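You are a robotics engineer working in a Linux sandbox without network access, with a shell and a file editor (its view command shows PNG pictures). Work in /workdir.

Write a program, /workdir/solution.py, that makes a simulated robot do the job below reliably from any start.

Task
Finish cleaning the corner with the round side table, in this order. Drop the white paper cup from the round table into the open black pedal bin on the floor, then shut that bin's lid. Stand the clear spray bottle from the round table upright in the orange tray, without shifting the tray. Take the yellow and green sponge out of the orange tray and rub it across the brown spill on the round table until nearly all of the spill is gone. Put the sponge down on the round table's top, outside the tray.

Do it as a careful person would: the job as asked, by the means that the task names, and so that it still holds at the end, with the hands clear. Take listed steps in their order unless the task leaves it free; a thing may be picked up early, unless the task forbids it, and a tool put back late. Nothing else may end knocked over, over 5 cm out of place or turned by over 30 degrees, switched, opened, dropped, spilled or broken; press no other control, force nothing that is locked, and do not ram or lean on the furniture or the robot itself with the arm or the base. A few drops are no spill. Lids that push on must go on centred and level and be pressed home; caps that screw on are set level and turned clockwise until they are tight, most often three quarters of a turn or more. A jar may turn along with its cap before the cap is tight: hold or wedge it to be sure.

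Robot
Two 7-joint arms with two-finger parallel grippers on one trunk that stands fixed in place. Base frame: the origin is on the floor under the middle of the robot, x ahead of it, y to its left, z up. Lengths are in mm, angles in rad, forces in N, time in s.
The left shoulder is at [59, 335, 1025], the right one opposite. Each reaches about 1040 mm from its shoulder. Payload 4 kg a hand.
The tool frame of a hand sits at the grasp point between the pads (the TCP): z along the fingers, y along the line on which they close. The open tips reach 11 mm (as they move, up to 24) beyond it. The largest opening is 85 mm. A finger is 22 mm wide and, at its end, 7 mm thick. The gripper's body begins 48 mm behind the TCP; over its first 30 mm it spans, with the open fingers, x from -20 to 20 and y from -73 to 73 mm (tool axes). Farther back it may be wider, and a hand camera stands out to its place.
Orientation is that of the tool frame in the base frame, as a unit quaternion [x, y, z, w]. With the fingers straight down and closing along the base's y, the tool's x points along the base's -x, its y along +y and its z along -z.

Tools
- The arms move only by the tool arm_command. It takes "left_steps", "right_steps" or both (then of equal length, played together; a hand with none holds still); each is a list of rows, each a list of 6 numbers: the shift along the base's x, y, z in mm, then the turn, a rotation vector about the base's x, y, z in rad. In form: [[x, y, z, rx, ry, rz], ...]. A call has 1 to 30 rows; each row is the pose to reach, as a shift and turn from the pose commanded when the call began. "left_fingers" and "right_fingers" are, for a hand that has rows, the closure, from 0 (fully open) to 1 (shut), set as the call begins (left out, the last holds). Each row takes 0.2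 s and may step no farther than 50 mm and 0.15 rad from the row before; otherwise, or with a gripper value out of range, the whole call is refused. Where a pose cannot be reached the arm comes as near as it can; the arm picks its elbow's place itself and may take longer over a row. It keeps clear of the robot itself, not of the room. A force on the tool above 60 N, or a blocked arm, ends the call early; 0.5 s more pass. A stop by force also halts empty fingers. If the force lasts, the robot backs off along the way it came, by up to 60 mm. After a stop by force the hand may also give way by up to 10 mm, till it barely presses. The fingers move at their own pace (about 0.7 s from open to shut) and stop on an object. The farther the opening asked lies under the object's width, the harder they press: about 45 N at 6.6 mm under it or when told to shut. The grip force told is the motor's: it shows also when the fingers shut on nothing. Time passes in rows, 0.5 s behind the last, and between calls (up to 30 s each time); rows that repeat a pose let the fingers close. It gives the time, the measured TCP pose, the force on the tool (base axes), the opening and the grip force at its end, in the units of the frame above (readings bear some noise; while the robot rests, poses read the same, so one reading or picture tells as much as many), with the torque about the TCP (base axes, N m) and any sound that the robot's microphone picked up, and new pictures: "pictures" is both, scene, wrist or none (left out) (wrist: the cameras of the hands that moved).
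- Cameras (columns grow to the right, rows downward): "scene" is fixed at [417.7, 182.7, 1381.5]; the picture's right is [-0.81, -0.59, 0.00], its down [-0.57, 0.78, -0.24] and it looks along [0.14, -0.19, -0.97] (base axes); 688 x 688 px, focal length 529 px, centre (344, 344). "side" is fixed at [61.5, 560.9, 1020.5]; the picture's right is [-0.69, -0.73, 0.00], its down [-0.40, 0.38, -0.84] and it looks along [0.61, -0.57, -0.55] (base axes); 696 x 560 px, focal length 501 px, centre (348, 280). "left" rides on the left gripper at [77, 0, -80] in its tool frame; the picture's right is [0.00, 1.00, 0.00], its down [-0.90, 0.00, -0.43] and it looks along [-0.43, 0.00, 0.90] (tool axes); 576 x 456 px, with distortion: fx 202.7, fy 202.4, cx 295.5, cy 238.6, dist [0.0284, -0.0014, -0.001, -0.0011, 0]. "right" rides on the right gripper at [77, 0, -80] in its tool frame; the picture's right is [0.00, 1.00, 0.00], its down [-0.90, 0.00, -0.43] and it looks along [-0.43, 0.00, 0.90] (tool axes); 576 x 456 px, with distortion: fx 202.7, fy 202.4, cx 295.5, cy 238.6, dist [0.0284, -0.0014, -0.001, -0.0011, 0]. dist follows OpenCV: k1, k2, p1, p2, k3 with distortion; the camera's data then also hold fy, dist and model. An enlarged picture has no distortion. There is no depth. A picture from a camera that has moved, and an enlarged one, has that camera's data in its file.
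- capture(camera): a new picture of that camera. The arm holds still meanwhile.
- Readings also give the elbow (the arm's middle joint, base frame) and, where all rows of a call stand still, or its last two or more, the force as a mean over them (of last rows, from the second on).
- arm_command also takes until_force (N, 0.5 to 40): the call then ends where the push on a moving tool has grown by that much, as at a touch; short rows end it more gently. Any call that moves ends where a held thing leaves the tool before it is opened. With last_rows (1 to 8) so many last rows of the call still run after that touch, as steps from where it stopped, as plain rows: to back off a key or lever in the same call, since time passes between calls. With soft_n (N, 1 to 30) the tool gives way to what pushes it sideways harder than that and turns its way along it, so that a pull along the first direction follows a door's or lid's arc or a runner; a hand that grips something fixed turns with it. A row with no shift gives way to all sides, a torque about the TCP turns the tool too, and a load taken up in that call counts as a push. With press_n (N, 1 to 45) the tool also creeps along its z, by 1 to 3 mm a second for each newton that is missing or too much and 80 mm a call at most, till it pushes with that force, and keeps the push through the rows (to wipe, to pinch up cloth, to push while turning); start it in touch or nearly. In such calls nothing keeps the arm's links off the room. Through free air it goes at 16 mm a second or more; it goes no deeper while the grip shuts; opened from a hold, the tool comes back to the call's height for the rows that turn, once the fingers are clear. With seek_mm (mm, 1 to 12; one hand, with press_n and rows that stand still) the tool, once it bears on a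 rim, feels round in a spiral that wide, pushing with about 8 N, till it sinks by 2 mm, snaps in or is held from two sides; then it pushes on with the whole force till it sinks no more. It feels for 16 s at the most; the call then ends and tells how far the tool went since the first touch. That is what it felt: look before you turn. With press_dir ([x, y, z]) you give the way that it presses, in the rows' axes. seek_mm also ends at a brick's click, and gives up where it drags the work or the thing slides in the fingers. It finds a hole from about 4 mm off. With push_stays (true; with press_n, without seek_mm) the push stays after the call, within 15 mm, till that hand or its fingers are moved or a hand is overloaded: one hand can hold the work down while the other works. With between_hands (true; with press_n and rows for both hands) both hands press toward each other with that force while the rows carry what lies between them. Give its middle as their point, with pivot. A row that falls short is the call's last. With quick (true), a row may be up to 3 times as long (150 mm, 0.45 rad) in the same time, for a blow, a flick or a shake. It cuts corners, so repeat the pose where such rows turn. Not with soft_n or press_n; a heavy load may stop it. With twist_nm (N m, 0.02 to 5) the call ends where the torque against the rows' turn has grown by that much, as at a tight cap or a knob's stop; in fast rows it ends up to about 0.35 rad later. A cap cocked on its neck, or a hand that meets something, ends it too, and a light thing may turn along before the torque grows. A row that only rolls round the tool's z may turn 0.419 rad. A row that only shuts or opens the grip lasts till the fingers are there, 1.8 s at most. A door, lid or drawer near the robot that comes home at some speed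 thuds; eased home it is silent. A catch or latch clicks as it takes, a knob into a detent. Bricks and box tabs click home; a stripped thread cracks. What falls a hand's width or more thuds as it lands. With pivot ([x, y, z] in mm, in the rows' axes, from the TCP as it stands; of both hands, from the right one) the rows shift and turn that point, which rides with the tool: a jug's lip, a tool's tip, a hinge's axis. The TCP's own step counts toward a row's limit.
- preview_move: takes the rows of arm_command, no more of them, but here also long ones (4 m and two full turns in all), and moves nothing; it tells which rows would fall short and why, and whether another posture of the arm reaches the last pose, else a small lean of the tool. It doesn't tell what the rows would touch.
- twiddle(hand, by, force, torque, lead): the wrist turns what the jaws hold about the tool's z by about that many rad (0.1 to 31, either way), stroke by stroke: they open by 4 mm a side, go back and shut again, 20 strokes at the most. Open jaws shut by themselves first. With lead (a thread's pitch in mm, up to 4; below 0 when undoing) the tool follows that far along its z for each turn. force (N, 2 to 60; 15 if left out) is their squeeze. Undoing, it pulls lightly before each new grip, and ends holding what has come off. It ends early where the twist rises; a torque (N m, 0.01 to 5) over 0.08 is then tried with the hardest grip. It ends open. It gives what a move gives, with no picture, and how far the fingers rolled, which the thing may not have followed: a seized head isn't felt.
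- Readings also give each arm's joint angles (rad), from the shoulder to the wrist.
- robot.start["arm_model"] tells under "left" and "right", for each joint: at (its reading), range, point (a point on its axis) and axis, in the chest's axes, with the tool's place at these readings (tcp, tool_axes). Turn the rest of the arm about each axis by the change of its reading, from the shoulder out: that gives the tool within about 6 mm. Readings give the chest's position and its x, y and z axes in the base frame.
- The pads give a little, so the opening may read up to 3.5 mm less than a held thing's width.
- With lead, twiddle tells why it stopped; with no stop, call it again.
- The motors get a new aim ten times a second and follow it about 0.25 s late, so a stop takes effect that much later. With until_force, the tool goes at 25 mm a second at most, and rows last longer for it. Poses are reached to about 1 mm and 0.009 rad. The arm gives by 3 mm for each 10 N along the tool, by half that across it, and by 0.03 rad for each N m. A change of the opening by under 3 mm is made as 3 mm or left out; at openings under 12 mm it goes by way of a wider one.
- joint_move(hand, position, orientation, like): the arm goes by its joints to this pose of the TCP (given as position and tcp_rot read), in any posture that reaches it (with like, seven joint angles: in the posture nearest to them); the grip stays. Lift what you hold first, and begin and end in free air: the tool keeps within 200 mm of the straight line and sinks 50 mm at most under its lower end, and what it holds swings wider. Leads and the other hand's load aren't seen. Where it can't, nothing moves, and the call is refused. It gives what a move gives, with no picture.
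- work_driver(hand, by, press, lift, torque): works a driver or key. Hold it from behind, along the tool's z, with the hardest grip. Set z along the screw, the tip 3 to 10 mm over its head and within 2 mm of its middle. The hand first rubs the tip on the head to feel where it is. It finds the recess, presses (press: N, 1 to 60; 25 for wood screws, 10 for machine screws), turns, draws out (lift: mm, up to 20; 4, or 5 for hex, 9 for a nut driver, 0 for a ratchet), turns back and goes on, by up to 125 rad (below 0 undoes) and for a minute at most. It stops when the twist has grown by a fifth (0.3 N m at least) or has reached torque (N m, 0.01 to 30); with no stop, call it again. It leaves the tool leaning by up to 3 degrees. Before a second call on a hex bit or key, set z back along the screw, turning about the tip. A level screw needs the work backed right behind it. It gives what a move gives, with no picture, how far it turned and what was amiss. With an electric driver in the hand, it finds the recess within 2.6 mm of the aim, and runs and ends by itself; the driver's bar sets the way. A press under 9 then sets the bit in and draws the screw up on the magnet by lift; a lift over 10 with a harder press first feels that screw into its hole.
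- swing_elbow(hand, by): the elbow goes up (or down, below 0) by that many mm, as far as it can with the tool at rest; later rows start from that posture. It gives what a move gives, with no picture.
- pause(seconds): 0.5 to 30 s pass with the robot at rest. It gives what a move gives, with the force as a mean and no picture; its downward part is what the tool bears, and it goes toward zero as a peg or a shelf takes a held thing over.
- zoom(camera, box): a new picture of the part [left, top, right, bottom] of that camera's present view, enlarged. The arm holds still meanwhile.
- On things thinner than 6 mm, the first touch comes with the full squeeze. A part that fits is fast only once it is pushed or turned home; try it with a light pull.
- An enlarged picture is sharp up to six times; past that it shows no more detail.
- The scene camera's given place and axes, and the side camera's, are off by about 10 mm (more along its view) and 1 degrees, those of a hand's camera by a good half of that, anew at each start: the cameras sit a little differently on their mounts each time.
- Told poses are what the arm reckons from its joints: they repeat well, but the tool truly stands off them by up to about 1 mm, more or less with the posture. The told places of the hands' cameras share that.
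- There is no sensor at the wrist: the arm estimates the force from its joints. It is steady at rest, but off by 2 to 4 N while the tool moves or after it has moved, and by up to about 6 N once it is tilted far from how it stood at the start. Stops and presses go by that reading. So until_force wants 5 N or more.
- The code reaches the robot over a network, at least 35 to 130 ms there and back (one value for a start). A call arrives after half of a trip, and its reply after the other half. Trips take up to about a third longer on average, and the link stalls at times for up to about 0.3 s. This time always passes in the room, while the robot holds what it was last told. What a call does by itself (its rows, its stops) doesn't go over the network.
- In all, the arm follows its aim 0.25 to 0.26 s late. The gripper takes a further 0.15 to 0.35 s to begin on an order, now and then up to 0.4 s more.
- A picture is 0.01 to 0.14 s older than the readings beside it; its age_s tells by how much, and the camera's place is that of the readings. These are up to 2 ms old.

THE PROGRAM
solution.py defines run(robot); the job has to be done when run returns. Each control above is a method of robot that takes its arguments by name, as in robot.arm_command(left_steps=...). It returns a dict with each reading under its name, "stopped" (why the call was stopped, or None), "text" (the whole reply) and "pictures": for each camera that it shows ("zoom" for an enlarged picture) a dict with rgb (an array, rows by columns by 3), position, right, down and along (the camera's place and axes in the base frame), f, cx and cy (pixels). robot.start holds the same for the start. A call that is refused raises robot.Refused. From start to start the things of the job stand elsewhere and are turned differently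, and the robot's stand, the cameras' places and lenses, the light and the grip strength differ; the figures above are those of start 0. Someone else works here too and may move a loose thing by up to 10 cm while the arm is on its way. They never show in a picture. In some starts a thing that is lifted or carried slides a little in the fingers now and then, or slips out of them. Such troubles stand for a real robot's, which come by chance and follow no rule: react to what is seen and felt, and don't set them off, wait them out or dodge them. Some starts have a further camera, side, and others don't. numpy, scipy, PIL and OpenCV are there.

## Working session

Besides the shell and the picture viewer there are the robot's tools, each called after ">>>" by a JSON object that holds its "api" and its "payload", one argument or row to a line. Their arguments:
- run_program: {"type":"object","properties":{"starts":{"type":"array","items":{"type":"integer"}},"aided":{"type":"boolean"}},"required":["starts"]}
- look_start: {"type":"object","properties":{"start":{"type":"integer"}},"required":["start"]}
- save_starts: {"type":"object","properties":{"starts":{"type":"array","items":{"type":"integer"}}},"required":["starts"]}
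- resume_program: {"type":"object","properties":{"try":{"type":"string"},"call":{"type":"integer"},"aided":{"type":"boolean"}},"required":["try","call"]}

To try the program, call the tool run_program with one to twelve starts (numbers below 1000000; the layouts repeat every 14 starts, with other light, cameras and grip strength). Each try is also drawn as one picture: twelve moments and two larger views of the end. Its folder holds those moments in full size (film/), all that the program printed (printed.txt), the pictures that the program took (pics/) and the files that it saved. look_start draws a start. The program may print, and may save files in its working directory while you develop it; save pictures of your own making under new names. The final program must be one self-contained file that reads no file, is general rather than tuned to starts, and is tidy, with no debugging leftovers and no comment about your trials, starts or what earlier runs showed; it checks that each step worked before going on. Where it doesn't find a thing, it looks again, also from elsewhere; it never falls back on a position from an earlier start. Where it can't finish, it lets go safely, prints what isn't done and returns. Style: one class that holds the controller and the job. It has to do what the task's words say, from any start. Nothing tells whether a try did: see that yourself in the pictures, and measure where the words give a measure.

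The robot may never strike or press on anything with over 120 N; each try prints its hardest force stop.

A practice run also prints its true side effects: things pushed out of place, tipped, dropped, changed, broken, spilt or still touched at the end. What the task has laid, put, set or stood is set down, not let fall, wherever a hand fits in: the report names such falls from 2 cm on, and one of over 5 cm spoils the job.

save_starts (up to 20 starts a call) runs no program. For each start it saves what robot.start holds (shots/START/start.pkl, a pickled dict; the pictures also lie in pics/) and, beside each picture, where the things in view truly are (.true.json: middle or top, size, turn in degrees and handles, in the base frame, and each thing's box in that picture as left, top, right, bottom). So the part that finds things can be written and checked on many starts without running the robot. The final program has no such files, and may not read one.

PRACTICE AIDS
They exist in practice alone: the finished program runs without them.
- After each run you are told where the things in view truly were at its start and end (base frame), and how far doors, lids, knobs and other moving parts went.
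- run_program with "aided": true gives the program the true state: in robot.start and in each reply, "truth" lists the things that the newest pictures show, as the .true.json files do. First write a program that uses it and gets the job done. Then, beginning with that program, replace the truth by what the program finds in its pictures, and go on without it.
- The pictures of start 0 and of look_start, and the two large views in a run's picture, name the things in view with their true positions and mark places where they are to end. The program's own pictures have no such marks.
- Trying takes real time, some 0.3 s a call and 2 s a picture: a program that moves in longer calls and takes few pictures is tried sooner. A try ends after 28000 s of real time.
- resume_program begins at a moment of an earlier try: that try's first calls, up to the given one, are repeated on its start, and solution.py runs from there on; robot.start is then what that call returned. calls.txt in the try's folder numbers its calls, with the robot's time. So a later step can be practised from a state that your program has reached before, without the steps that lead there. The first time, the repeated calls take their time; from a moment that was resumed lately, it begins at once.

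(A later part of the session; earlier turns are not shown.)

```bash
cd /workdir && sed -n 980,1260p solution.py
```

```text
            return False
        self.cup, self.bottle, self.sponge = (next(filter(None, map(locate, views)), None)
                                              for locate in (self.cup_in, self.bottle_in, self.sponge_in))
        return True

    def place_bin(self, views):
        """Find the bin and its lid; a lid that was up and is no longer there counts as shut."""
        known = self.bin is not None
        guesses = spots(self.bin[0], 140, 14) if known else spots(self.table, 900, 14)
        score, (x, y) = best_match(together(mouth_match, views), guesses, (14, 14))
        if score < 0.62:
            return False
        directions = self.bin[1] + np.arange(-24, 25, 4) if known else np.arange(0, 360, 4)
        guesses = grid([x], [y], directions, np.arange(82, 111, 4))
        found = best_match(together(bin_match, views), guesses, (10, 10, 4, 4))[1]
        if together(lid_match, views)(found[None], 1.0)[0] > 0.62:
            self.bin = (np.r_[found[:2], BIN_HEIGHT], found[2], found[3])
        elif known and views[0]["camera"] == "scene":
            self.bin = (self.bin[0], self.bin[1], 0.0)
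        else:
            return False
        return True

    def find_bin(self, hand=None):
        return self.place_bin([self.look(hand)])

    def place_tray(self, view):
        """Whether the view shows the tray; its place is fitted anew if it has moved."""
        pixels = tray_outline(view)
        misfit = block_misfit(view, pixels, *self.tray, TRAY_HALF, TRAY_SLICES)
        if np.sum(abs(misfit) < 6) > 20 and np.mean(misfit > 6) < 0.1:
            return True
        found = fit_block(view, pixels, TABLE_HEIGHT, TRAY_HALF, TRAY_SLICES)
        self.tray = found or self.tray
        return found is not None

    def find_tray(self, hand=None):
        return self.place_tray(self.look(hand, self.table))

    # ------------------------------------------------------------ the loose things

    def support(self, places):
        """The points of the table's top, or of the tray's floor, at these places."""
        return np.c_[places, TABLE_HEIGHT + TRAY_FLOOR * (oblong_gap(places, *self.tray, TRAY_HALF) < 0)]

    def standing(self, view, match, last, least):
        """The (foot, axis) of an upright thing anywhere on the table, with a bias to where it last was."""
        def score(places, spread):
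            stayed = last is not None and last[1] is UP and np.linalg.norm(places - last[0][:2], axis=1) < 15
            return match(view, self.support(places), UP, spread) + 0.13 * stayed

        value, place = best_match(score, spots(self.table, TABLE_RADIUS, 6), (6, 6))
        return (self.support(place[None])[0], UP) if value > least else None

    def cup_in(self, view):
        return self.standing(view, cup_match, self.cup, 0.82)

    def bottle_in(self, view):
        return self.standing(view, bottle_match, self.bottle, 0.65)

    def flat_sponge(self, place, yaw):
        return self.support(place[None, :2])[0] + SPONGE_HALF[2] * UP, turn(UP, yaw)

    def sponge_lies_flat(self):
        return self.sponge is not None and np.allclose(self.sponge[1][2], UP)

    def sponge_in(self, view):
        """The sponge lying flat, either side up."""
        middle = TABLE_HEIGHT + TRAY_FLOOR / 2 + SPONGE_HALF[2]
        for mask in sponge_masks(view):
            found = fit_block(view, outline(view, mask), middle, SPONGE_HALF[:2], SPONGE_SLICES)
            if found is not None:
                return self.flat_sponge(*found)
        return None

    def find_loose(self, wanted, hand):
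        """Look for one loose thing, and note on the way if another known one has been moved."""
        view = self.look(hand, self.table)
        self.place_tray(view)
        seen = False
        for name, locate in (("cup", self.cup_in), ("bottle", self.bottle_in), ("sponge", self.sponge_in)):
            last = getattr(self, name)
            found = locate(view) if name == wanted or last is not None else None
            if found is not None and (name == wanted or np.linalg.norm(found[0] - last[0]) > 25):
                setattr(self, name, found)
                seen |= name == wanted
        return seen

    def find_cup(self, hand=None):
        return self.find_loose("cup", hand)

    def find_bottle(self, hand=None):
        return self.find_loose("bottle", hand)

    def find_sponge(self, hand=None):
        return self.find_loose("sponge", hand)

    def fallen(self, hand, match, radius, length, last):
        """Fit a toppled thing to new views from all round or, near where it was, with one more from a hand."""
        if hand:
            self.views, places = self.views + [self.look(hand)], spots(last[0] + length / 2 * last[1], 18, 9)
        else:
            self.views, places = self.views_round(self.table), spots(self.table, TABLE_RADIUS, 9)
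        middles = self.support(places) + (radius + 4) * UP
        return fit_rod(self.views, match, length, middles, heading(np.arange(0, 360, 10)))

    def find_fallen_cup(self, hand=None):
        score, cup = self.fallen(hand, fallen_cup_match, CUP_RADIUS - 8, CUP_HEIGHT, self.cup)
        self.cup = cup if score > 0.5 else self.cup
        return score > 0.5

    def find_fallen_bottle(self, hand=None):
        score, bottle = self.fallen(hand, bottle_match, BOTTLE_RADIUS, BOTTLE_HEIGHT, self.bottle)
        self.bottle = bottle if score > 0.5 else self.bottle
        return score > 0.5

    def find_fallen_sponge(self, hand=None):
        """It may have come to lean on something, which takes views from all round to tell."""
        self.views = self.views + [self.look(hand)] if hand else self.views_round(self.table)
        found = fit_sponge(self.views, None if hand else self.sponge_in(self.views[0]))
        self.sponge = found or self.sponge
        return found is not None

    def find_held_bottle(self, hand):
        """Measure anew how the bottle sits in the fingers."""
        self.load[hand] = np.zeros((0, 4))      # it must not be masked out of the views
        views = [self.look(hand)] + self.views_round(self.table)
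        middles = self.pose(hand)[0] + grid(range(-27, 28, 9), range(-27, 28, 9), range(-45, 10, 9))
        _, bottle = fit_rod(views, bottle_match, BOTTLE_HEIGHT, middles, UP + grid(range(-6, 7), range(-6, 7), [0]) / 8)
        self.load[hand] = into_hand(bottle_spheres(*bottle), self.pose(hand))

    def cup_in_bin(self, hand=None):
        """Whether a patch of paper shows through the bin's mouth."""
        view = self.look(hand, self.bin[0])
        offsets, shape = level_map(105, 3)
        pixels, radii = project(view, self.bin[0] + offsets), np.linalg.norm(offsets, axis=1)
        red, green, blue = sample(view["rgb"], pixels).T + 4
        paper = ((radii < 96) & (red > 70)) | ((radii < 104) & is_tan(red, green, blue) & (red > 18))
        return without_specks((paper & (sample(view["free"], pixels) > 0.9)).reshape(shape), 4).sum() > 50

    def find_spill(self, hand=None):
        """Note where the spill lies; what of it was left before and can't be seen now stays noted."""
        view = self.look(hand, self.table)
        offsets, shape = level_map(INLAY_RADIUS, 2.5)
        pixels = project(view, self.table + offsets)
        red, green, blue = sample(view["rgb"], pixels).T + 2
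        seen = (np.linalg.norm(offsets, axis=1) < INLAY_RADIUS - 4) & (sample(view["free"], pixels) > 0.9)
        seen &= (red > 0.85 * green) & (red < 1.4 * green) & (green > 15)
        if seen.sum() < 2000:
            return False
        yellow = np.log(green / blue)
        stained = without_specks((seen & (yellow > np.percentile(yellow[seen], 30) + 0.21)).reshape(shape), 3)
        if self.spill is None:
            count, labels, stats, _ = cv2.connectedComponentsWithStats(stained.astype(np.uint8))
            if count < 2 or stats[1:, cv2.CC_STAT_AREA].max() < 300:
                return False
            stained = labels == 1 + np.argmax(stats[1:, cv2.CC_STAT_AREA])
            self.spill = self.remains = self.table + offsets[stained.ravel()]
        else:
            points = self.table + offsets
            near = KDTree(self.spill).query(points, distance_upper_bound=15)[0] < 15
            was_left = KDTree(self.remains).query(points, distance_upper_bound=1)[0] < 1
            self.remains = points[(stained.ravel() & near) | (was_left & ~seen)]
        return True

    # ------------------------------------------------------------ the cup

    def cup_grasps(self, hand):
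        """Pinches of the cup's wall with one finger inside, as the cup would crumple if squeezed across."""
        rim = self.cup[0] + CUP_HEIGHT * UP
        radial = self.radial(hand, rim)
        grasps, costs = [], []
        for az, tilt, side in itertools.product(radial + np.arange(-70, 71, 10), range(5, 71, 5), (-90, 90)):
            rise = np.interp(tilt, [20, 55], [0, 7])        # slanting pads must not span too much of the round wall
            point = rim + (CUP_RADIUS - 2.5) * heading(az + side) - (4 + rise / 2) * heading(az) + rise * UP
            grasps.append((point, hand_axes(az, tilt)))
            costs.append(((az - radial) / 120) ** 2 + ((tilt - 20) / 50) ** 2 + side / 900)
        return self.rated(hand, grasps, costs, {"cup": None, "table": 12}, backed, AJAR)

    def fallen_cup_grasps(self, hand):
        """Grasps close to the bottom, where the cup is stiff."""
        return self.rated(hand, *self.grasps_across(hand, self.cup, [12]), {"cup": None, "table": 6}, backed)

    def drop_pose(self, hand):
        mouth = self.bin[0]
        poses, costs = [], []
        for az, tilt, height in itertools.product((-20, 0, 20), range(15, 66, 5), (60, 85, 115)):
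            axes = hand_axes(self.radial(hand, mouth) + az, tilt)
            poses.append((mouth + height * UP - axes @ self.load_centre(hand), axes))
            costs.append((az / 60) ** 2 + ((tilt - 25) / 20) ** 2 + height / 100)
        return poses[int(np.argmin(costs + self.crowding(hand, poses, hand_spheres(OPEN))))]

    def bring_over_bin(self, hand):
        for _ in range(3):
            mouth = self.bin[0]
            if not self.carry(hand, self.drop_pose(hand)):
                return False
            self.find_bin(hand)
            if np.linalg.norm(self.bin[0] - mouth) < 25:
                return True
        return False

    def drop_cup(self, find, plan, opening, squeeze):
        """Take the cup to the bin; True if it is seen in there afterwards."""
        hand = min(self.arms, key=lambda h: plan(h)[1].min() + 0.5 * (h == "left"))
        if self.close_in(hand, find, plan, backed, opening):
            spheres, self.cup = rod_spheres(*self.cup, [(22, 24), (42, 31)]), None
            if self.pick_up(hand, [squeeze], spheres) and self.bring_over_bin(hand):
                self.let_go(hand, backed)
        self.withdraw(hand, backed)
        return not self.find_cup() and self.cup_in_bin()

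    def bin_the_cup(self):
        if self.seek(self.find_cup):
            return self.drop_cup(self.find_cup, self.cup_grasps, AJAR, 3)
        self.cup = None
        if self.seek(self.cup_in_bin, self.bin[0]):
            return True
        return self.find_fallen_cup() and self.drop_cup(self.find_fallen_cup, self.fallen_cup_grasps, OPEN, 43)

    # ------------------------------------------------------------ the lid

    def lid_pose(self, angle, depth):
        """The open fingers on either side of the lid's free edge, reaching over it by depth."""
        hinge, along, normal = self.lid_frame(angle)
        az = self.bin[1]
        lean = np.interp(angle, [10, 98], [62, 18])
        axes = turn(heading(az + 90), -lean) @ hand_axes(az - 90, 0)
        return hinge + LID_LENGTH * along + 7 * normal + (depth - finger_tip(60)) * axes[:, 2], axes

    def ease_lid_down(self, hand):
        self.grip(hand, 60)
        for _ in range(3):
            aim = self.lid_pose(self.bin[2], -50)
            if not self.travel(hand, aim):
                return
            self.find_bin(hand)
            if pose_gap(aim, self.lid_pose(self.bin[2], -50))[0] < 25:
                break
        angle = self.bin[2]
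        if not self.follow(hand, [self.lid_pose(angle, -25), self.lid_pose(angle, 32)], 12.0, until_force=10):
            self.back_off(hand, backed, 60)
        elif self.follow(hand, [self.lid_pose(a, 32) for a in np.arange(angle, 11, -4.0)], 25.0):
            self.follow(hand, [self.lid_pose(12, -25)], 6.0)
            self.bin = (*self.bin[:2], 0.0)
        else:
            self.back_off(hand, backed, 60)

    def press_lid_home(self, hand):
        """Feel with the shut fingers whether the lid lies on the bin, and press it if it doesn't."""
        hinge, along, _ = self.lid_frame(0)
        above = (hinge + 200 * along + (70 + finger_tip(0)) * UP, hand_axes(self.radial(hand, hinge), 10))
        self.grip(hand, 0)
        if not self.travel(hand, above):
            return False
        for force in (6, 15, 30):
            touched = self.lower(hand, self.pose(hand)[0][2] - finger_tip(0) - hinge[2] - 15, force)
            height = self.pose(hand)[0][2] - finger_tip(0) - hinge[2]
            if not touched or height < LID_THICKNESS + 5:
                break
        self.follow(hand, [above], 20.0)
        return touched and height < LID_THICKNESS + 5

    def shut_the_lid(self):
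        hand = "left"
        self.find_bin()
        if self.bin[2] > 30:
            self.ease_lid_down(hand)
        shut = self.bin[2] <= 30 and self.press_lid_home(hand)
        self.rest(hand)
        self.grip(hand, OPEN)
        self.find_bin()
        return shut

    # ------------------------------------------------------------ the bottle

    @staticmethod
    def level_retreat(pose, distance):
        """Back from an upright thing, rising and steepening so that the wrist stays off the trunk."""
        az = bearing(pose[1][:, 2])
        return pose[0] + distance * (0.35 * UP - heading(az)), turn(heading(az + 90), 0.14 * distance) @ pose[1]
```

```bash
cd /workdir && sed -n 1260,1600p solution.py
```

```text
        return pose[0] + distance * (0.35 * UP - heading(az)), turn(heading(az + 90), 0.14 * distance) @ pose[1]

    def bottle_grasps(self, hand):
        foot, axis = self.bottle
        radial = self.radial(hand, foot)
        options = list(itertools.product(radial + np.arange(-60, 61, 10), (64, 68, 72)))
        grasps = [backed((foot + 82 * axis, hand_axes(az, tilt)), 5) for az, tilt in options]
        costs = [((az - radial - 10) / 100) ** 2 + ((tilt - 67) / 10) ** 2 for az, tilt in options]
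        return self.rated(hand, grasps, costs, {"bottle": 14, "trigger": 10, "table": 12}, self.level_retreat)

    def fallen_bottle_grasps(self, hand, bottle=None):
        grasps, costs = self.grasps_across(hand, bottle or self.bottle, [88] if bottle else [88, 102, 70, 50, 30])
        wanted = {"bottle": 6, "trigger": 6, "table": 6, "tray": 10}
        return self.rated(hand, grasps, costs, wanted, backed, ROUND_BOTTLE)

    def held_bottle(self, hand, pose):
        """The held bottle's foot and axis with the hand at a pose."""
        foot, head = pose[0] + self.load[hand][[0, -1], :3] @ pose[1].T
        return foot, (head - foot) / np.linalg.norm(head - foot)

    def bottle_poses(self, hand, feet, upright):
        """For each of the feet, several poses that stand or lay the held bottle there, and their costs."""
        axis = self.held_bottle(hand, self.pose(hand))[1]
        axes = Rotation.align_vectors(UP if upright else axis * [1, 1, 0], axis)[0].as_matrix() @ self.pose(hand)[1]
        poses, costs = [], []
        for foot, az in itertools.product(feet, range(-45, 46, 15) if upright else range(-90, 91, 15)):
            turned = turn(UP, self.radial(hand, foot) + az - 90 - bearing(axes[:, 1])) @ axes
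            poses.append((foot - turned @ self.load[hand][0, :3], turned))
            costs.append((az / 120) ** 2)
        return poses, costs + self.crowding(hand, poses, self.load[hand], {"table": None})

    def feet_in_tray(self):
        """Places for the bottle in the tray, with costs that keep it off the hands' way to the sponge."""
        centre, yaw = self.tray
        feet = centre + grid(range(-72, 73, 12), range(-48, 49, 12), [TRAY_FLOOR]) @ turn(UP, yaw).T
        if self.sponge is None:
            return feet, np.zeros(len(feet))
        approach = self.sponge[0] - np.arange(0, 200, 10)[:, None] * heading(bearing(self.sponge[0]) - 15)
        return feet, (np.maximum(160 - KDTree(approach[:, :2]).query(feet[:, :2])[0], 0) / 50) ** 2

    def bottle_place(self, hand):
        """The pose that stands the held bottle in the tray, with room for the hand to leave."""
        feet, foot_costs = self.feet_in_tray()
        poses, costs = self.bottle_poses(hand, feet, True)
        costs += np.repeat(foot_costs, len(poses) // len(feet))
        for distance in (0, 40, 90):
            leaving = [self.level_retreat(pose, distance) for pose in poses]
            costs += self.crowding(hand, leaving, hand_spheres(OPEN), {"table": 12, "tray": 15}) / 2
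        return poses[int(np.argmin(costs))] if np.isfinite(costs.min()) else None

    def set_bottle_down(self, hand):
        """Bring the bottle over its place, make sure that the tray has stayed, and lower it till it stands."""
        for _ in range(4):
            place, tray = self.bottle_place(hand), self.tray
            if place is None or not self.carry(hand, shifted(place, 38 * UP)):
                return False
            if not (self.find_tray(hand) or self.find_tray()):
                self.carry(hand, shifted(self.level_retreat(place, 200), 80 * UP))
                self.find_tray()
            elif np.linalg.norm(self.tray[0] - tray[0]) < 10:
                if not (self.lower(hand, 63) and self.still_holds(hand)):
                    return False
                if self.pose(hand)[0][2] < place[0][2] + 18:
                    return True
                self.follow(hand, [shifted(self.pose(hand), 25 * UP)], 12.0)        # it slid far and may hang askew
                self.find_held_bottle(hand)
        return False

    def lay_bottle_down(self, hand):
        """Lay the held bottle where the hand can take it anew in a way that lets it be stood up."""
        feet = self.support(spots(self.table, TABLE_RADIUS - 45, 26)) + BOTTLE_RADIUS * UP
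        poses, costs = self.bottle_poses(hand, feet, False)
        costs += self.crowding(hand, poses, hand_spheres(OPEN), {"table": None, "tray": 10})
        for k in np.flatnonzero(np.isfinite(costs)):
            foot, axis = self.held_bottle(hand, poses[k])
            on_table = np.linalg.norm(foot + BOTTLE_HEIGHT * axis - self.table) < TABLE_RADIUS - 30
            costs[k] += min(self.fallen_bottle_grasps(hand, (foot, axis))[1].min(), 5) if on_table else np.inf
        if np.isfinite(costs.min()) and self.carry(hand, shifted(poses[int(np.argmin(costs))], 20 * UP)):
            self.lower(hand, 28)
            self.bottle = self.held_bottle(hand, self.pose(hand))
            self.let_go(hand, backed)

    def move_bottle(self, find, plan, retreat, opening):
        """Take the bottle to the tray; True if it is seen upright in there afterwards."""
        hand, stands = "right", False
        if self.close_in(hand, find, plan, retreat, opening):
            spheres, upright, self.bottle = bottle_spheres(*self.bottle), self.bottle[1] is UP, None
            if self.pick_up(hand, [36], spheres) and self.set_bottle_down(hand):
                self.bottle = (self.held_bottle(hand, self.pose(hand))[0], UP)
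                self.let_go(hand, self.level_retreat)
                stands = self.find_bottle(hand) and self.in_tray(self.bottle[0])
            elif self.load[hand] is not None and not upright:
                self.lay_bottle_down(hand)
        self.withdraw(hand, retreat)
        return stands

    def stand_the_bottle(self):
        if self.seek(self.find_bottle):
            return (self.in_tray(self.bottle[0])
                    or self.move_bottle(self.find_bottle, self.bottle_grasps, self.level_retreat, OPEN))
        return (self.find_fallen_bottle()
                and self.move_bottle(self.find_fallen_bottle, self.fallen_bottle_grasps, backed, ROUND_BOTTLE))

    def check_bottle_and_tray(self):
        return self.stand_the_bottle() and np.linalg.norm(self.tray[0] - self.tray_home) < 15

    # ------------------------------------------------------------ the sponge

    @staticmethod
    def steep_retreat(pose, distance):
        return shifted(pose, distance * (0.6 * UP - 0.45 * pose[1][:, 2]))

    def sponge_grasps(self, hand, sponge=None):
        """Grasps across the sponge's width, also askew or off its middle; on a given sponge, only square ones."""
        centre, axes = sponge or self.sponge
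        off = wrap(bearing(axes[:, 1]) - 90 - self.radial(hand, centre))
        axes = axes if abs(off) < 90 else axes @ turn(UP, 180)
        tilts = range(10, 51, 5) if sponge or self.sponge_lies_flat() else range(-80, 131, 10)
        liberties = ([0], [0], [0]) if sponge else ((0, -12, 12, -24, 24), (0, -20), (0, -7, 7))
        grasps, costs = [], []
        for tilt, skew, along, across in itertools.product(tilts, *liberties):
            if abs(skew) / 3 + abs(across) < 12:
                t = np.radians(tilt)
                height = finger_tip(44) * np.cos(t) + 11 * np.sin(t) + 10 - SPONGE_HALF[2]
                point = np.array([along, across, height]) - 8 * np.sin(t) * heading(skew)
                grasps.append((centre + axes @ point, axes @ hand_axes(skew, tilt)))
                askew = abs(skew) / 16 + (abs(along) + 2 * abs(across)) / 30
                costs.append(((tilt - 30) / 40) ** 2 + (wrap(off, 180) / 120) ** 2 + askew)
        return self.rated(hand, grasps, costs, {"sponge": None, "table": 8, "tray": 10}, self.steep_retreat)

    def take_sponge(self, hand):
        find = self.find_sponge if self.sponge_lies_flat() else self.find_fallen_sponge
        if not self.close_in(hand, find, self.sponge_grasps, self.steep_retreat):
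            self.sponge = None      # so that it is looked at from all round next time
            return False
        (position, axes), centre, top = self.pose(hand), self.sponge[0], self.sponge[1][:, 2]
        across, self.sponge = -axes[:, 1], None
        between_pads = centre - ((centre - position) @ across) * across
        return self.pick_up(hand, [53, 42], sponge_spheres(between_pads, np.c_[np.cross(across, top), across, top]))

    def sponge_pose_at(self, hand, foot, az):
        """The pose that puts the held sponge on foot with its length along az, as flat as the grasp allows."""
        x, _, z, _ = self.load[hand][1] - self.load[hand][0]
        axes = hand_axes(az, np.clip(30 + wrap(bearing([-z, x]) - 30, 180), 5, 55))
        lowest = (self.load[hand][:, :3] @ axes[2] - self.load[hand][:, 3]).min()
        return foot - np.r_[axes[:2] @ self.load_centre(hand), lowest], axes

    def set_sponge_down(self, hand, near, in_tray):
        """Lay the held sponge close to a point, where the right hand can take it, and see it lie."""
        options = []
        for dx, dy, az in itertools.product(range(-90, 91, 15), range(-90, 91, 15), range(-40, 41, 10)):
            foot = np.array([near[0] + dx, near[1] + dy, self.table[2] + TRAY_FLOOR * in_tray])
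            if self.in_tray(foot) == in_tray and np.linalg.norm(foot - self.table) < TABLE_RADIUS - 60:
                options.append((foot, az))
        poses = [self.sponge_pose_at(hand, *option) for option in options]
        costs = np.array([(np.linalg.norm((foot - near)[:2]) / 200) ** 2 for foot, _ in options])
        costs += self.crowding(hand, poses, self.load[hand], {"table": None, "tray": 15})
        costs += self.crowding(hand, poses, hand_spheres(OPEN), {"table": None, "tray": 10})
        for k in np.flatnonzero(costs < costs.min() + 1):
            costs[k] += min(self.sponge_grasps("right", self.flat_sponge(*options[k]))[1].min(), 5) - 5
        if np.isinf(costs.min()) or not self.carry(hand, shifted(poses[int(np.argmin(costs))], 12 * UP)):
            return False
        self.lower(hand, 18)
        self.let_go(hand, self.steep_retreat)
        return self.find_sponge(hand)

    def fetch_sponge(self):
        """Get the sponge into the right hand; if it lies awkwardly, the better placed hand first lays it anew."""
        if self.load["right"] is not None:
            return True
        self.withdraw("right", self.steep_retreat)
        if not (self.sponge_lies_flat() and self.seek(self.find_sponge) or self.find_fallen_sponge()):
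            return False
        costs = {hand: self.sponge_grasps(hand)[1].min() for hand in self.arms}
        if costs["right"] > 0.8:
            hand, centre, was_flat = min(costs, key=costs.get), self.sponge[0], self.sponge_lies_flat()
            laid = self.take_sponge(hand) and self.set_sponge_down(hand, centre, self.in_tray(centre))
            self.withdraw(hand, self.steep_retreat)
            if not (laid and (was_flat or self.find_fallen_sponge())):
                return False
        return self.take_sponge("right")

    def strokes(self, hand, spill):
        """Sideways strokes, as (first pose, last pose), that together cover the spill's points."""
        if not len(spill):
            return []
        lanes = []
        middle = spill.mean(axis=0)
        radial = self.radial(hand, middle)
        spheres = hand_spheres(self.opening(hand))
        for az in radial + np.arange(-45, 46, 7.5):
            along, across = heading(az), heading(az + 90)
            a, b = (spill - middle) @ along, (spill - middle) @ across
            stops = np.arange(b.min() - 24, b.max() + 30, 6.0)
            origin = self.sponge_pose_at(hand, middle, az)
            for offset in np.arange(a.min() - 24, a.max() + 30, 6.0):
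                shifts = offset * along + stops[:, None] * across
                poses = [shifted(origin, shift) for shift in shifts]
                free = np.linalg.norm((middle + shifts - self.table)[:, :2], axis=1) < TABLE_RADIUS - 30
                free &= self.strain(hand, origin[0] + shifts, origin[1]) < 1
                for body, room in ((self.load[hand], 8), (spheres, 14)):
                    for name, gap in self.clearances(poses, body).items():
                        free &= (gap > room) | (name == "table")
                free = np.flatnonzero(free)
                run = max(np.split(free, np.flatnonzero(np.diff(free) > 1) + 1), key=len)
                if len(run) > 3:
                    covered = (abs(a - offset) < 34) & (b > stops[run[0]] - 18) & (b < stops[run[-1]] + 18)
                    worth = covered * (1 - abs(a - offset) / 300 - abs(az - radial) / 400)
                    lanes.append((worth, b, stops[run], [poses[k] for k in run]))
        strokes, left = [], np.ones(len(spill), bool)
        while lanes and len(strokes) < 4:
            worth, b, stops, poses = max(lanes, key=lambda lane: lane[0] @ left)
            gained = left & (worth > 0)
            if gained.sum() <= 0.01 * len(spill):
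                break
            first, last = (int(np.argmin(abs(stops - end))) for end in (b[gained].min() - 24, b[gained].max() + 24))
            strokes.append((poses[first], poses[last]))
            left &= ~gained
        return strokes

    def rub(self, hand, first, last):
        """Press the sponge on the table and draw it along a stroke and back."""
        if not self.carry(hand, shifted(first, 12 * UP)):
            return False
        self.lower(hand, 18)
        start = self.pose(hand)
        rows = rows_from(start, sample_path([start, shifted(start, last[0] - first[0]), start], 15.0))
        self.command(hand, rows[:30], press_n=8, press_dir=[0, 0, -1])
        self.follow(hand, [shifted(self.pose(hand), 16 * UP)], 12.0)
        return self.still_holds(hand)

    def wipe_the_spill(self):
        hand = "right"
        if self.load[hand] is None and not self.seek(self.find_spill):
            return False
        if not self.fetch_sponge():
            return False
        middle = self.spill.mean(axis=0)
        az = self.radial(hand, middle)
        for _ in range(3):
            if not all(self.rub(hand, *stroke) for stroke in self.strokes(hand, self.remains)):
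                return False
            if not self.carry(hand, (middle - 175 * heading(az) + 130 * UP, hand_axes(az, 30))):
                return False
            self.find_spill(hand)
            if len(self.remains) < 0.02 * len(self.spill):
                return True
        if len(self.remains) < 0.06 * len(self.spill):
            return True
        self.set_sponge_down(hand, middle, False)       # another grasp may reach what is left
        return False

    def put_the_sponge_down(self):
        """A sponge that has slipped out of the fingers is taken up again and set down properly."""
        hand, near = "right", self.table if self.spill is None else self.spill.mean(axis=0)
        laid = self.fetch_sponge() and self.set_sponge_down(hand, near, False)
        self.withdraw(hand, self.steep_retreat)
        return laid and self.seek(self.find_sponge) and self.sponge_on_table()

    def sponge_on_table(self):
        centre = self.sponge[0]
        return (oblong_gap(centre, *self.tray, TRAY_HALF) > 25
                and np.linalg.norm(centre - self.table) < TABLE_RADIUS - 20)

    def in_tray(self, point):
        return bool(oblong_gap(point, *self.tray, TRAY_HALF) < -15)

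    # ------------------------------------------------------------ the whole job

    def succeeds(self, step, *arguments):
        """Try a step a few times; a refused call or a fit that breaks down only ends that attempt."""
        for _ in range(6):
            try:
                if step(*arguments):
                    return True
            except (self.robot.Refused, ValueError) as trouble:
                print("An attempt was given up:", trouble)
        return False

    def work(self):
        steps = {"dropping the cup into the bin": self.bin_the_cup,
                 "shutting the bin's lid": self.shut_the_lid,
                 "standing the bottle in the tray": self.stand_the_bottle,
                 "wiping up the spill": self.wipe_the_spill,
                 "putting the sponge down on the table": self.put_the_sponge_down,
                 "leaving the bottle upright in the tray and the tray where it stood": self.check_bottle_and_tray}
        undone = list(steps)
        if all([self.succeeds(self.wake, hand) for hand in self.arms]) and self.succeeds(self.survey):
            for name, step in steps.items():
                if self.succeeds(step):
                    undone.remove(name)
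                elif step != self.wipe_the_spill:       # the sponge is put down even if some of the spill stays
                    break
        for hand in self.arms:
            self.succeeds(self.withdraw, hand, self.steep_retreat)
        print("Not done: " + "; ".join(undone) if undone else "The corner is clean.")


def run(robot):
    CornerCleaner(robot).work()
```

>>> {"api": "run_program", "payload": {
  "starts": [171,172,173,174,175,176,177,178,179,180,181,182]
}}

```text
start 171: the program ran to its end; ended at 237 s after 148 calls; force stops 0; side effects: none; picture: runs/034_start171/film.png
truly, at the start (base frame, mm): used paper cup middle [625.0, -78.0, 556.0], turned -8.0 degrees; inner pail middle [571.0, 260.0, 173.0], turned -42.0 degrees; floor bin lid middle [688.0, 390.0, 427.0], turned to 98.0 degrees (shut 0.0, open 98.0); spray bottle middle [707.0, -297.0, 593.0], turned -45.0 degrees; orange tray top [835.0, 0.0, 524.0], turned -57.0 degrees; sponge middle [802.0, 50.0, 540.0]; round side table top [710.0, -185.0, 521.0], turned -45.0 degrees; clear spray bottle trigger middle [689.0, -278.0, 672.0], turned to -0.0 degrees (shut 0.0, open 20.0); spray head middle [701.0, -291.0, 618.0], turned -45.0 degrees
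truly, at the end (base frame, mm): used paper cup middle [616.0, 252.0, 88.0], turned 37.0 degrees; inner pail middle [571.0, 260.0, 173.0], turned -42.0 degrees; floor bin lid middle [584.0, 275.0, 331.0], turned to -0.0 degrees (shut 0.0, open 98.0); spray bottle middle [834.0, -85.0, 596.0], turned -21.0 degrees; orange tray top [835.0, 0.0, 524.0], turned -57.0 degrees; sponge middle [707.0, -175.0, 537.0]; round side table top [710.0, -185.0, 521.0], turned -45.0 degrees
truly, parts that move: floor bin lid turns from 0 (shut) to 98 (open) degrees: 98 at the start, -0 to 98 on the way, -0 at the end; clear spray bottle trigger turns from 0 (shut) to 20 (open) degrees: -0 at the start, -0 to -0 on the way, -0 at the end; floor bin pail handle turns from 0 (shut) to 180 (open) degrees: -0 at the start, -0 to -0 on the way, -0 at the end; floor bin pedal turns from 0 (shut) to 10 (open) degrees: -0 at the start, -0 to -0 on the way, -0 at the end
The corner is clean.

start 172: the program ran to its end; ended at 233 s after 148 calls; force stops 0; side effects: none; picture: runs/034_start172/film.png
truly, at the start (base frame, mm): used paper cup middle [653.0, -96.0, 556.0], turned -41.0 degrees; inner pail middle [607.0, 225.0, 173.0], turned -42.0 degrees; floor bin lid middle [723.0, 355.0, 427.0], turned to 98.0 degrees (shut 0.0, open 98.0); spray bottle middle [743.0, -332.0, 593.0], turned -45.0 degrees; orange tray top [870.0, -36.0, 524.0], turned -57.0 degrees; sponge middle [838.0, 15.0, 540.0]; round side table top [745.0, -220.0, 521.0], turned -45.0 degrees; clear spray bottle trigger middle [724.0, -313.0, 672.0], turned to -0.0 degrees (shut 0.0, open 20.0); spray head middle [737.0, -326.0, 618.0], turned -45.0 degrees
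truly, at the end (base frame, mm): used paper cup middle [638.0, 209.0, 88.0], turned -17.0 degrees; inner pail middle [607.0, 225.0, 173.0], turned -42.0 degrees; floor bin lid middle [620.0, 239.0, 331.0], turned to -0.0 degrees (shut 0.0, open 98.0); spray bottle middle [870.0, -125.0, 596.0], turned -30.0 degrees; orange tray top [871.0, -36.0, 524.0], turned -57.0 degrees; sponge middle [744.0, -214.0, 537.0]; round side table top [745.0, -220.0, 521.0], turned -45.0 degrees
truly, parts that move: floor bin lid turns from 0 (shut) to 98 (open) degrees: 98 at the start, -0 to 98 on the way, -0 at the end; clear spray bottle trigger turns from 0 (shut) to 20 (open) degrees: -0 at the start, -0 to -0 on the way, -0 at the end; floor bin pail handle turns from 0 (shut) to 180 (open) degrees: -0 at the start, -0 to -0 on the way, -0 at the end; floor bin pedal turns from 0 (shut) to 10 (open) degrees: -0 at the start, -0 to -0 on the way, -0 at the end
The corner is clean.

start 173: the program ran to its end; ended at 264 s after 154 calls; force stops 0; side effects: none; picture: runs/034_start173/film.png
truly, at the start (base frame, mm): used paper cup middle [547.0, -155.0, 556.0], turned -146.0 degrees; inner pail middle [501.0, 190.0, 173.0], turned -42.0 degrees; floor bin lid middle [617.0, 320.0, 427.0], turned to 98.0 degrees (shut 0.0, open 98.0); spray bottle middle [637.0, -367.0, 593.0], turned -45.0 degrees; orange tray top [764.0, -71.0, 524.0], turned -57.0 degrees; sponge middle [732.0, -21.0, 540.0]; round side table top [639.0, -256.0, 521.0], turned -45.0 degrees; spray head middle [631.0, -361.0, 618.0], turned -45.0 degrees; clear spray bottle trigger middle [618.0, -349.0, 672.0], turned to -0.0 degrees (shut 0.0, open 20.0); plastic tray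 middle [764.0, -71.0, 543.0], turned -57.0 degrees; round side table middle [777.0, -203.0, 261.0], turned -45.0 degrees
truly, at the end (base frame, mm): used paper cup middle [543.0, 177.0, 88.0], turned -104.0 degrees; inner pail middle [501.0, 190.0, 173.0], turned -42.0 degrees; floor bin lid middle [514.0, 204.0, 331.0], turned to -0.0 degrees (shut 0.0, open 98.0); spray bottle middle [760.0, -157.0, 596.0], turned -29.0 degrees; orange tray top [764.0, -71.0, 524.0], turned -57.0 degrees; sponge middle [635.0, -246.0, 537.0]; round side table top [639.0, -256.0, 521.0], turned -45.0 degrees
truly, parts that move: floor bin lid turns from 0 (shut) to 98 (open) degrees: 98 at the start, -0 to 98 on the way, -0 at the end; clear spray bottle trigger turns from 0 (shut) to 20 (open) degrees: -0 at the start, -0 to -0 on the way, -0 at the end; floor bin pail handle turns from 0 (shut) to 180 (open) degrees: -0 at the start, -0 to -0 on the way, -0 at the end; floor bin pedal turns from 0 (shut) to 10 (open) degrees: -0 at the start, -0 to -0 on the way, -0 at the end
The corner is clean.

start 174: the program ran to its end; ended at 253 s after 150 calls; force stops 0; side effects: none; picture: runs/034_start174/film.png
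truly, at the start (base frame, mm): used paper cup middle [559.0, -95.0, 556.0], turned 17.0 degrees; inner pail middle [501.0, 260.0, 173.0], turned -42.0 degrees; floor bin lid middle [617.0, 390.0, 427.0], turned to 98.0 degrees (shut 0.0, open 98.0); spray bottle middle [637.0, -297.0, 593.0], turned -45.0 degrees; orange tray top [764.0, 0.0, 524.0], turned -57.0 degrees; sponge middle [732.0, 50.0, 540.0]; round side table top [639.0, -185.0, 521.0], turned -45.0 degrees; clear spray bottle trigger middle [618.0, -278.0, 672.0], turned to -0.0 degrees (shut 0.0, open 20.0); spray head middle [630.0, -291.0, 618.0], turned -45.0 degrees; plastic tray middle [764.0, 0.0, 543.0], turned -57.0 degrees
truly, at the end (base frame, mm): used paper cup middle [548.0, 255.0, 88.0], turned 55.0 degrees; inner pail middle [501.0, 260.0, 173.0], turned -42.0 degrees; floor bin lid middle [514.0, 275.0, 331.0], turned to -0.0 degrees (shut 0.0, open 98.0); spray bottle middle [763.0, -88.0, 596.0], turned -21.0 degrees; orange tray top [764.0, 0.0, 524.0], turned -57.0 degrees; sponge middle [638.0, -179.0, 537.0]; round side table top [639.0, -185.0, 521.0], turned -45.0 degrees
truly, parts that move: floor bin lid turns from 0 (shut) to 98 (open) degrees: 98 at the start, -0 to 98 on the way, -0 at the end; clear spray bottle trigger turns from 0 (shut) to 20 (open) degrees: -0 at the start, -0 to -0 on the way, -0 at the end; floor bin pail handle turns from 0 (shut) to 180 (open) degrees: -0 at the start, -0 to -0 on the way, -0 at the end; floor bin pedal turns from 0 (shut) to 10 (open) degrees: -0 at the start, -0 to -0 on the way, -0 at the end
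The corner is clean.

start 175: the program ran to its end; ended at 253 s after 154 calls; force stops 0; side effects: none; picture: runs/034_start175/film.png
truly, at the start (base frame, mm): used paper cup middle [589.0, -193.0, 556.0], turned 142.0 degrees; inner pail middle [536.0, 154.0, 173.0], turned -42.0 degrees; floor bin lid middle [653.0, 284.0, 427.0], turned to 98.0 degrees (shut 0.0, open 98.0); spray bottle middle [672.0, -403.0, 593.0], turned -45.0 degrees; orange tray top [800.0, -106.0, 524.0], turned -57.0 degrees; sponge middle [767.0, -56.0, 540.0]; round side table top [675.0, -291.0, 521.0], turned -45.0 degrees; clear spray bottle trigger middle [653.0, -384.0, 672.0], turned to -0.0 degrees (shut 0.0, open 20.0); spray head middle [666.0, -397.0, 618.0], turned -45.0 degrees
truly, at the end (base frame, mm): used paper cup middle [548.0, 140.0, 88.0], turned -172.0 degrees; inner pail middle [536.0, 154.0, 173.0], turned -42.0 degrees; floor bin lid middle [549.0, 169.0, 331.0], turned to -0.0 degrees (shut 0.0, open 98.0); spray bottle middle [798.0, -193.0, 596.0], turned -29.0 degrees; orange tray top [800.0, -106.0, 524.0], turned -57.0 degrees; sponge middle [672.0, -283.0, 537.0]; round side table top [675.0, -291.0, 521.0], turned -45.0 degrees
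truly, parts that move: floor bin lid turns from 0 (shut) to 98 (open) degrees: 98 at the start, -0 to 98 on the way, -0 at the end; clear spray bottle trigger turns from 0 (shut) to 20 (open) degrees: -0 at the start, -0 to -0 on the way, -0 at the end; floor bin pail handle turns from 0 (shut) to 180 (open) degrees: -0 at the start, -0 to -0 on the way, -0 at the end; floor bin pedal turns from 0 (shut) to 10 (open) degrees: -0 at the start, -0 to -0 on the way, -0 at the end
The corner is clean.

start 176: the program ran to its end; ended at 249 s after 149 calls; force stops 0; side effects: none; picture: runs/034_start176/film.png
truly, at the start (base frame, mm): used paper cup middle [619.0, -90.0, 556.0], turned -32.0 degrees; inner pail middle [571.0, 260.0, 173.0], turned -42.0 degrees; floor bin lid middle [688.0, 390.0, 427.0], turned to 98.0 degrees (shut 0.0, open 98.0); spray bottle middle [707.0, -297.0, 593.0], turned -45.0 degrees; orange tray top [835.0, 0.0, 524.0], turned -57.0 degrees; sponge middle [802.0, 50.0, 540.0]; round side table top [710.0, -185.0, 521.0], turned -45.0 degrees; clear spray bottle trigger middle [689.0, -278.0, 672.0], turned to -0.0 degrees (shut 0.0, open 20.0); spray head middle [701.0, -291.0, 618.0], turned -45.0 degrees
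truly, at the end (base frame, mm): used paper cup middle [590.0, 240.0, 88.0], turned 8.0 degrees; inner pail middle [571.0, 260.0, 173.0], turned -42.0 degrees; floor bin lid middle [584.0, 275.0, 331.0], turned to -0.0 degrees (shut 0.0, open 98.0); spray bottle middle [834.0, -86.0, 596.0], turned -21.0 degrees; orange tray top [835.0, 0.0, 524.0], turned -57.0 degrees; sponge middle [707.0, -178.0, 537.0]; round side table top [710.0, -185.0, 521.0], turned -45.0 degrees
truly, parts that move: floor bin lid turns from 0 (shut) to 98 (open) degrees: 98 at the start, -0 to 98 on the way, -0 at the end; clear spray bottle trigger turns from 0 (shut) to 20 (open) degrees: -0 at the start, -0 to -0 on the way, -0 at the end; floor bin pail handle turns from 0 (shut) to 180 (open) degrees: -0 at the start, -0 to -0 on the way, -0 at the end; floor bin pedal turns from 0 (shut) to 10 (open) degrees: -0 at the start, -0 to -0 on the way, -0 at the end
The corner is clean.

start 177: the program ran to its end; ended at 242 s after 150 calls; force stops 0; side effects: none; picture: runs/034_start177/film.png
truly, at the start (base frame, mm): used paper cup middle [571.0, -165.0, 556.0], turned 141.0 degrees; inner pail middle [536.0, 225.0, 173.0], turned -42.0 degrees; floor bin lid middle [653.0, 355.0, 427.0], turned to 98.0 degrees (shut 0.0, open 98.0); spray bottle middle [672.0, -332.0, 593.0], turned -45.0 degrees; orange tray top [800.0, -36.0, 524.0], turned -57.0 degrees; sponge middle [767.0, 14.0, 540.0]; round side table top [675.0, -220.0, 521.0], turned -45.0 degrees; clear spray bottle trigger middle [653.0, -313.0, 672.0], turned to -0.0 degrees (shut 0.0, open 20.0); spray head middle [666.0, -326.0, 618.0], turned -45.0 degrees; plastic tray middle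 [800.0, -36.0, 543.0], turned -57.0 degrees
truly, at the end (base frame, mm): used paper cup middle [564.0, 210.0, 88.0], turned -178.0 degrees; inner pail middle [536.0, 225.0, 173.0], turned -42.0 degrees; floor bin lid middle [549.0, 240.0, 331.0], turned to -0.0 degrees (shut 0.0, open 98.0); spray bottle middle [878.0, -70.0, 596.0], turned -27.0 degrees; orange tray top [800.0, -36.0, 524.0], turned -57.0 degrees; sponge middle [671.0, -214.0, 537.0]; round side table top [675.0, -220.0, 521.0], turned -45.0 degrees
truly, parts that move: floor bin lid turns from 0 (shut) to 98 (open) degrees: 98 at the start, -0 to 98 on the way, -0 at the end; clear spray bottle trigger turns from 0 (shut) to 20 (open) degrees: -0 at the start, -0 to -0 on the way, -0 at the end; floor bin pail handle turns from 0 (shut) to 180 (open) degrees: -0 at the start, -0 to -0 on the way, -0 at the end; floor bin pedal turns from 0 (shut) to 10 (open) degrees: -0 at the start, -0 to -0 on the way, -0 at the end
The corner is clean.

start 178: the program ran to its end; ended at 256 s after 164 calls; force stops 0; side effects: none; picture: runs/034_start178/film.png
truly, at the start (base frame, mm): used paper cup middle [550.0, -115.0, 556.0], turned -143.0 degrees; inner pail middle [501.0, 260.0, 173.0], turned -42.0 degrees; floor bin lid middle [617.0, 390.0, 427.0], turned to 98.0 degrees (shut 0.0, open 98.0); spray bottle middle [636.0, -297.0, 593.0], turned -45.0 degrees; orange tray top [764.0, -1.0, 524.0], turned -57.0 degrees; sponge middle [732.0, 50.0, 540.0]; round side table top [639.0, -185.0, 521.0], turned -45.0 degrees; clear spray bottle trigger middle [618.0, -278.0, 672.0], turned to -0.0 degrees (shut 0.0, open 20.0); spray head middle [630.0, -291.0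, 618.0], turned -45.0 degrees; plastic tray middle [764.0, -1.0, 543.0], turned -57.0 degrees; round side table middle [777.0, -132.0, 261.0], turned -45.0 degrees
truly, at the end (base frame, mm): used paper cup middle [526.0, 248.0, 88.0], turned -106.0 degrees; inner pail middle [501.0, 260.0, 173.0], turned -42.0 degrees; floor bin lid middle [514.0, 275.0, 331.0], turned to -0.0 degrees (shut 0.0, open 98.0); spray bottle middle [842.0, -38.0, 596.0], turned -18.0 degrees; orange tray top [764.0, -1.0, 524.0], turned -57.0 degrees; sponge middle [628.0, -184.0, 537.0]; round side table top [639.0, -185.0, 521.0], turned -45.0 degrees
truly, parts that move: floor bin lid turns from 0 (shut) to 98 (open) degrees: 98 at the start, -0 to 98 on the way, -0 at the end; clear spray bottle trigger turns from 0 (shut) to 20 (open) degrees: -0 at the start, -0 to -0 on the way, -0 at the end; floor bin pail handle turns from 0 (shut) to 180 (open) degrees: -0 at the start, -0 to -0 on the way, -0 at the end; floor bin pedal turns from 0 (shut) to 10 (open) degrees: -0 at the start, -0 to -0 on the way, -0 at the end
The corner is clean.

start 179: the program ran to its end; ended at 244 s after 150 calls; force stops 0; side effects: none; picture: runs/034_start179/film.png
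truly, at the start (base frame, mm): used paper cup middle [547.0, -155.0, 556.0], turned 61.0 degrees; inner pail middle [501.0, 190.0, 173.0], turned -42.0 degrees; floor bin lid middle [617.0, 320.0, 427.0], turned to 98.0 degrees (shut 0.0, open 98.0); spray bottle middle [637.0, -367.0, 593.0], turned -45.0 degrees; orange tray top [764.0, -71.0, 524.0], turned -57.0 degrees; sponge middle [732.0, -21.0, 540.0]; round side table top [639.0, -256.0, 521.0], turned -45.0 degrees; clear spray bottle trigger middle [618.0, -349.0, 672.0], turned to -0.0 degrees (shut 0.0, open 20.0); spray head middle [631.0, -361.0, 618.0], turned -45.0 degrees; plastic tray middle [764.0, -71.0, 543.0], turned -57.0 degrees
truly, at the end (base frame, mm): used paper cup middle [552.0, 188.0, 88.0], turned 81.0 degrees; inner pail middle [501.0, 190.0, 173.0], turned -42.0 degrees; floor bin lid middle [514.0, 204.0, 331.0], turned to -0.0 degrees (shut 0.0, open 98.0); spray bottle middle [764.0, -157.0, 596.0], turned -29.0 degrees; orange tray top [764.0, -71.0, 524.0], turned -57.0 degrees; sponge middle [637.0, -247.0, 537.0]; round side table top [639.0, -256.0, 521.0], turned -45.0 degrees
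truly, parts that move: floor bin lid turns from 0 (shut) to 98 (open) degrees: 98 at the start, -0 to 98 on the way, -0 at the end; clear spray bottle trigger turns from 0 (shut) to 20 (open) degrees: -0 at the start, -0 to -0 on the way, -0 at the end; floor bin pail handle turns from 0 (shut) to 180 (open) degrees: -0 at the start, -0 to -0 on the way, -0 at the end; floor bin pedal turns from 0 (shut) to 10 (open) degrees: -0 at the start, -0 to -0 on the way, -0 at the end
The corner is clean.

start 180: the program ran to its end; ended at 260 s after 154 calls; force stops 0; side effects: none; picture: runs/034_start180/film.png
truly, at the start (base frame, mm): used paper cup middle [586.0, -189.0, 556.0], turned 71.0 degrees; inner pail middle [536.0, 154.0, 173.0], turned -42.0 degrees; floor bin lid middle [653.0, 284.0, 427.0], turned to 98.0 degrees (shut 0.0, open 98.0); spray bottle middle [672.0, -403.0, 593.0], turned -45.0 degrees; orange tray top [800.0, -106.0, 524.0], turned -57.0 degrees; sponge middle [767.0, -56.0, 540.0]; round side table top [675.0, -291.0, 521.0], turned -45.0 degrees; clear spray bottle trigger middle [653.0, -384.0, 672.0], turned to -0.0 degrees (shut 0.0, open 20.0); spray head middle [666.0, -397.0, 618.0], turned -45.0 degrees; plastic tray middle [800.0, -106.0, 543.0], turned -57.0 degrees
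truly, at the end (base frame, mm): used paper cup middle [582.0, 152.0, 88.0], turned 93.0 degrees; inner pail middle [536.0, 154.0, 173.0], turned -42.0 degrees; floor bin lid middle [549.0, 169.0, 331.0], turned to -0.0 degrees (shut 0.0, open 98.0); spray bottle middle [794.0, -193.0, 596.0], turned -31.0 degrees; orange tray top [800.0, -106.0, 524.0], turned -57.0 degrees; sponge middle [671.0, -282.0, 537.0]; round side table top [675.0, -291.0, 521.0], turned -45.0 degrees
truly, parts that move: floor bin lid turns from 0 (shut) to 98 (open) degrees: 98 at the start, -0 to 98 on the way, -0 at the end; clear spray bottle trigger turns from 0 (shut) to 20 (open) degrees: -0 at the start, -0 to -0 on the way, -0 at the end; floor bin pail handle turns from 0 (shut) to 180 (open) degrees: -0 at the start, -0 to -0 on the way, -0 at the end; floor bin pedal turns from 0 (shut) to 10 (open) degrees: -0 at the start, -0 to -0 on the way, -0 at the end
The corner is clean.

start 181: the program ran to its end; ended at 236 s after 148 calls; force stops 0; side effects: none; picture: runs/034_start181/film.png
truly, at the start (base frame, mm): used paper cup middle [618.0, -61.0, 556.0], turned -130.0 degrees; inner pail middle [571.0, 260.0, 173.0], turned -42.0 degrees; floor bin lid middle [688.0, 390.0, 427.0], turned to 98.0 degrees (shut 0.0, open 98.0); spray bottle middle [707.0, -297.0, 593.0], turned -45.0 degrees; orange tray top [835.0, -1.0, 524.0], turned -57.0 degrees; sponge middle [802.0, 50.0, 540.0]; round side table top [710.0, -185.0, 521.0], turned -45.0 degrees; clear spray bottle trigger middle [688.0, -278.0, 672.0], turned to -0.0 degrees (shut 0.0, open 20.0); spray head middle [701.0, -291.0, 618.0], turned -45.0 degrees; plastic tray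 middle [835.0, -1.0, 543.0], turned -57.0 degrees
truly, at the end (base frame, mm): used paper cup middle [612.0, 241.0, 88.0], turned -111.0 degrees; inner pail middle [571.0, 260.0, 173.0], turned -42.0 degrees; floor bin lid middle [585.0, 275.0, 331.0], turned to -0.0 degrees (shut 0.0, open 98.0); spray bottle middle [911.0, -34.0, 596.0], turned -25.0 degrees; orange tray top [835.0, -1.0, 524.0], turned -57.0 degrees; sponge middle [704.0, -182.0, 537.0]; round side table top [710.0, -185.0, 521.0], turned -45.0 degrees
truly, parts that move: floor bin lid turns from 0 (shut) to 98 (open) degrees: 98 at the start, -0 to 98 on the way, -0 at the end; clear spray bottle trigger turns from 0 (shut) to 20 (open) degrees: -0 at the start, -0 to -0 on the way, -0 at the end; floor bin pail handle turns from 0 (shut) to 180 (open) degrees: -0 at the start, -0 to -0 on the way, -0 at the end; floor bin pedal turns from 0 (shut) to 10 (open) degrees: -0 at the start, -0 to -0 on the way, -0 at the end
The corner is clean.

start 182: the program ran to its end; ended at 247 s after 154 calls; force stops 0; side effects: none; picture: runs/034_start182/film.png
truly, at the start (base frame, mm): used paper cup middle [580.0, -124.0, 556.0], turned -56.0 degrees; inner pail middle [536.0, 225.0, 173.0], turned -42.0 degrees; floor bin lid middle [653.0, 355.0, 427.0], turned to 98.0 degrees (shut 0.0, open 98.0); spray bottle middle [672.0, -332.0, 593.0], turned -45.0 degrees; orange tray top [800.0, -36.0, 524.0], turned -57.0 degrees; sponge middle [767.0, 14.0, 540.0]; round side table top [675.0, -220.0, 521.0], turned -45.0 degrees; spray head middle [666.0, -326.0, 618.0], turned -45.0 degrees; clear spray bottle trigger middle [653.0, -313.0, 672.0], turned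 to -0.0 degrees (shut 0.0, open 20.0)
truly, at the end (base frame, mm): used paper cup middle [560.0, 224.0, 88.0], turned -25.0 degrees; inner pail middle [536.0, 225.0, 173.0], turned -42.0 degrees; floor bin lid middle [549.0, 240.0, 331.0], turned to -0.0 degrees (shut 0.0, open 98.0); spray bottle middle [878.0, -69.0, 596.0], turned -28.0 degrees; orange tray top [800.0, -36.0, 524.0], turned -57.0 degrees; sponge middle [671.0, -215.0, 537.0]; round side table top [675.0, -220.0, 521.0], turned -45.0 degrees
truly, parts that move: floor bin lid turns from 0 (shut) to 98 (open) degrees: 98 at the start, -0 to 98 on the way, -0 at the end; clear spray bottle trigger turns from 0 (shut) to 20 (open) degrees: -0 at the start, -0 to -0 on the way, -0 at the end; floor bin pail handle turns from 0 (shut) to 180 (open) degrees: -0 at the start, -0 to -0 on the way, -0 at the end; floor bin pedal turns from 0 (shut) to 10 (open) degrees: -0 at the start, -0 to -0 on the way, -0 at the end
The corner is clean.
```

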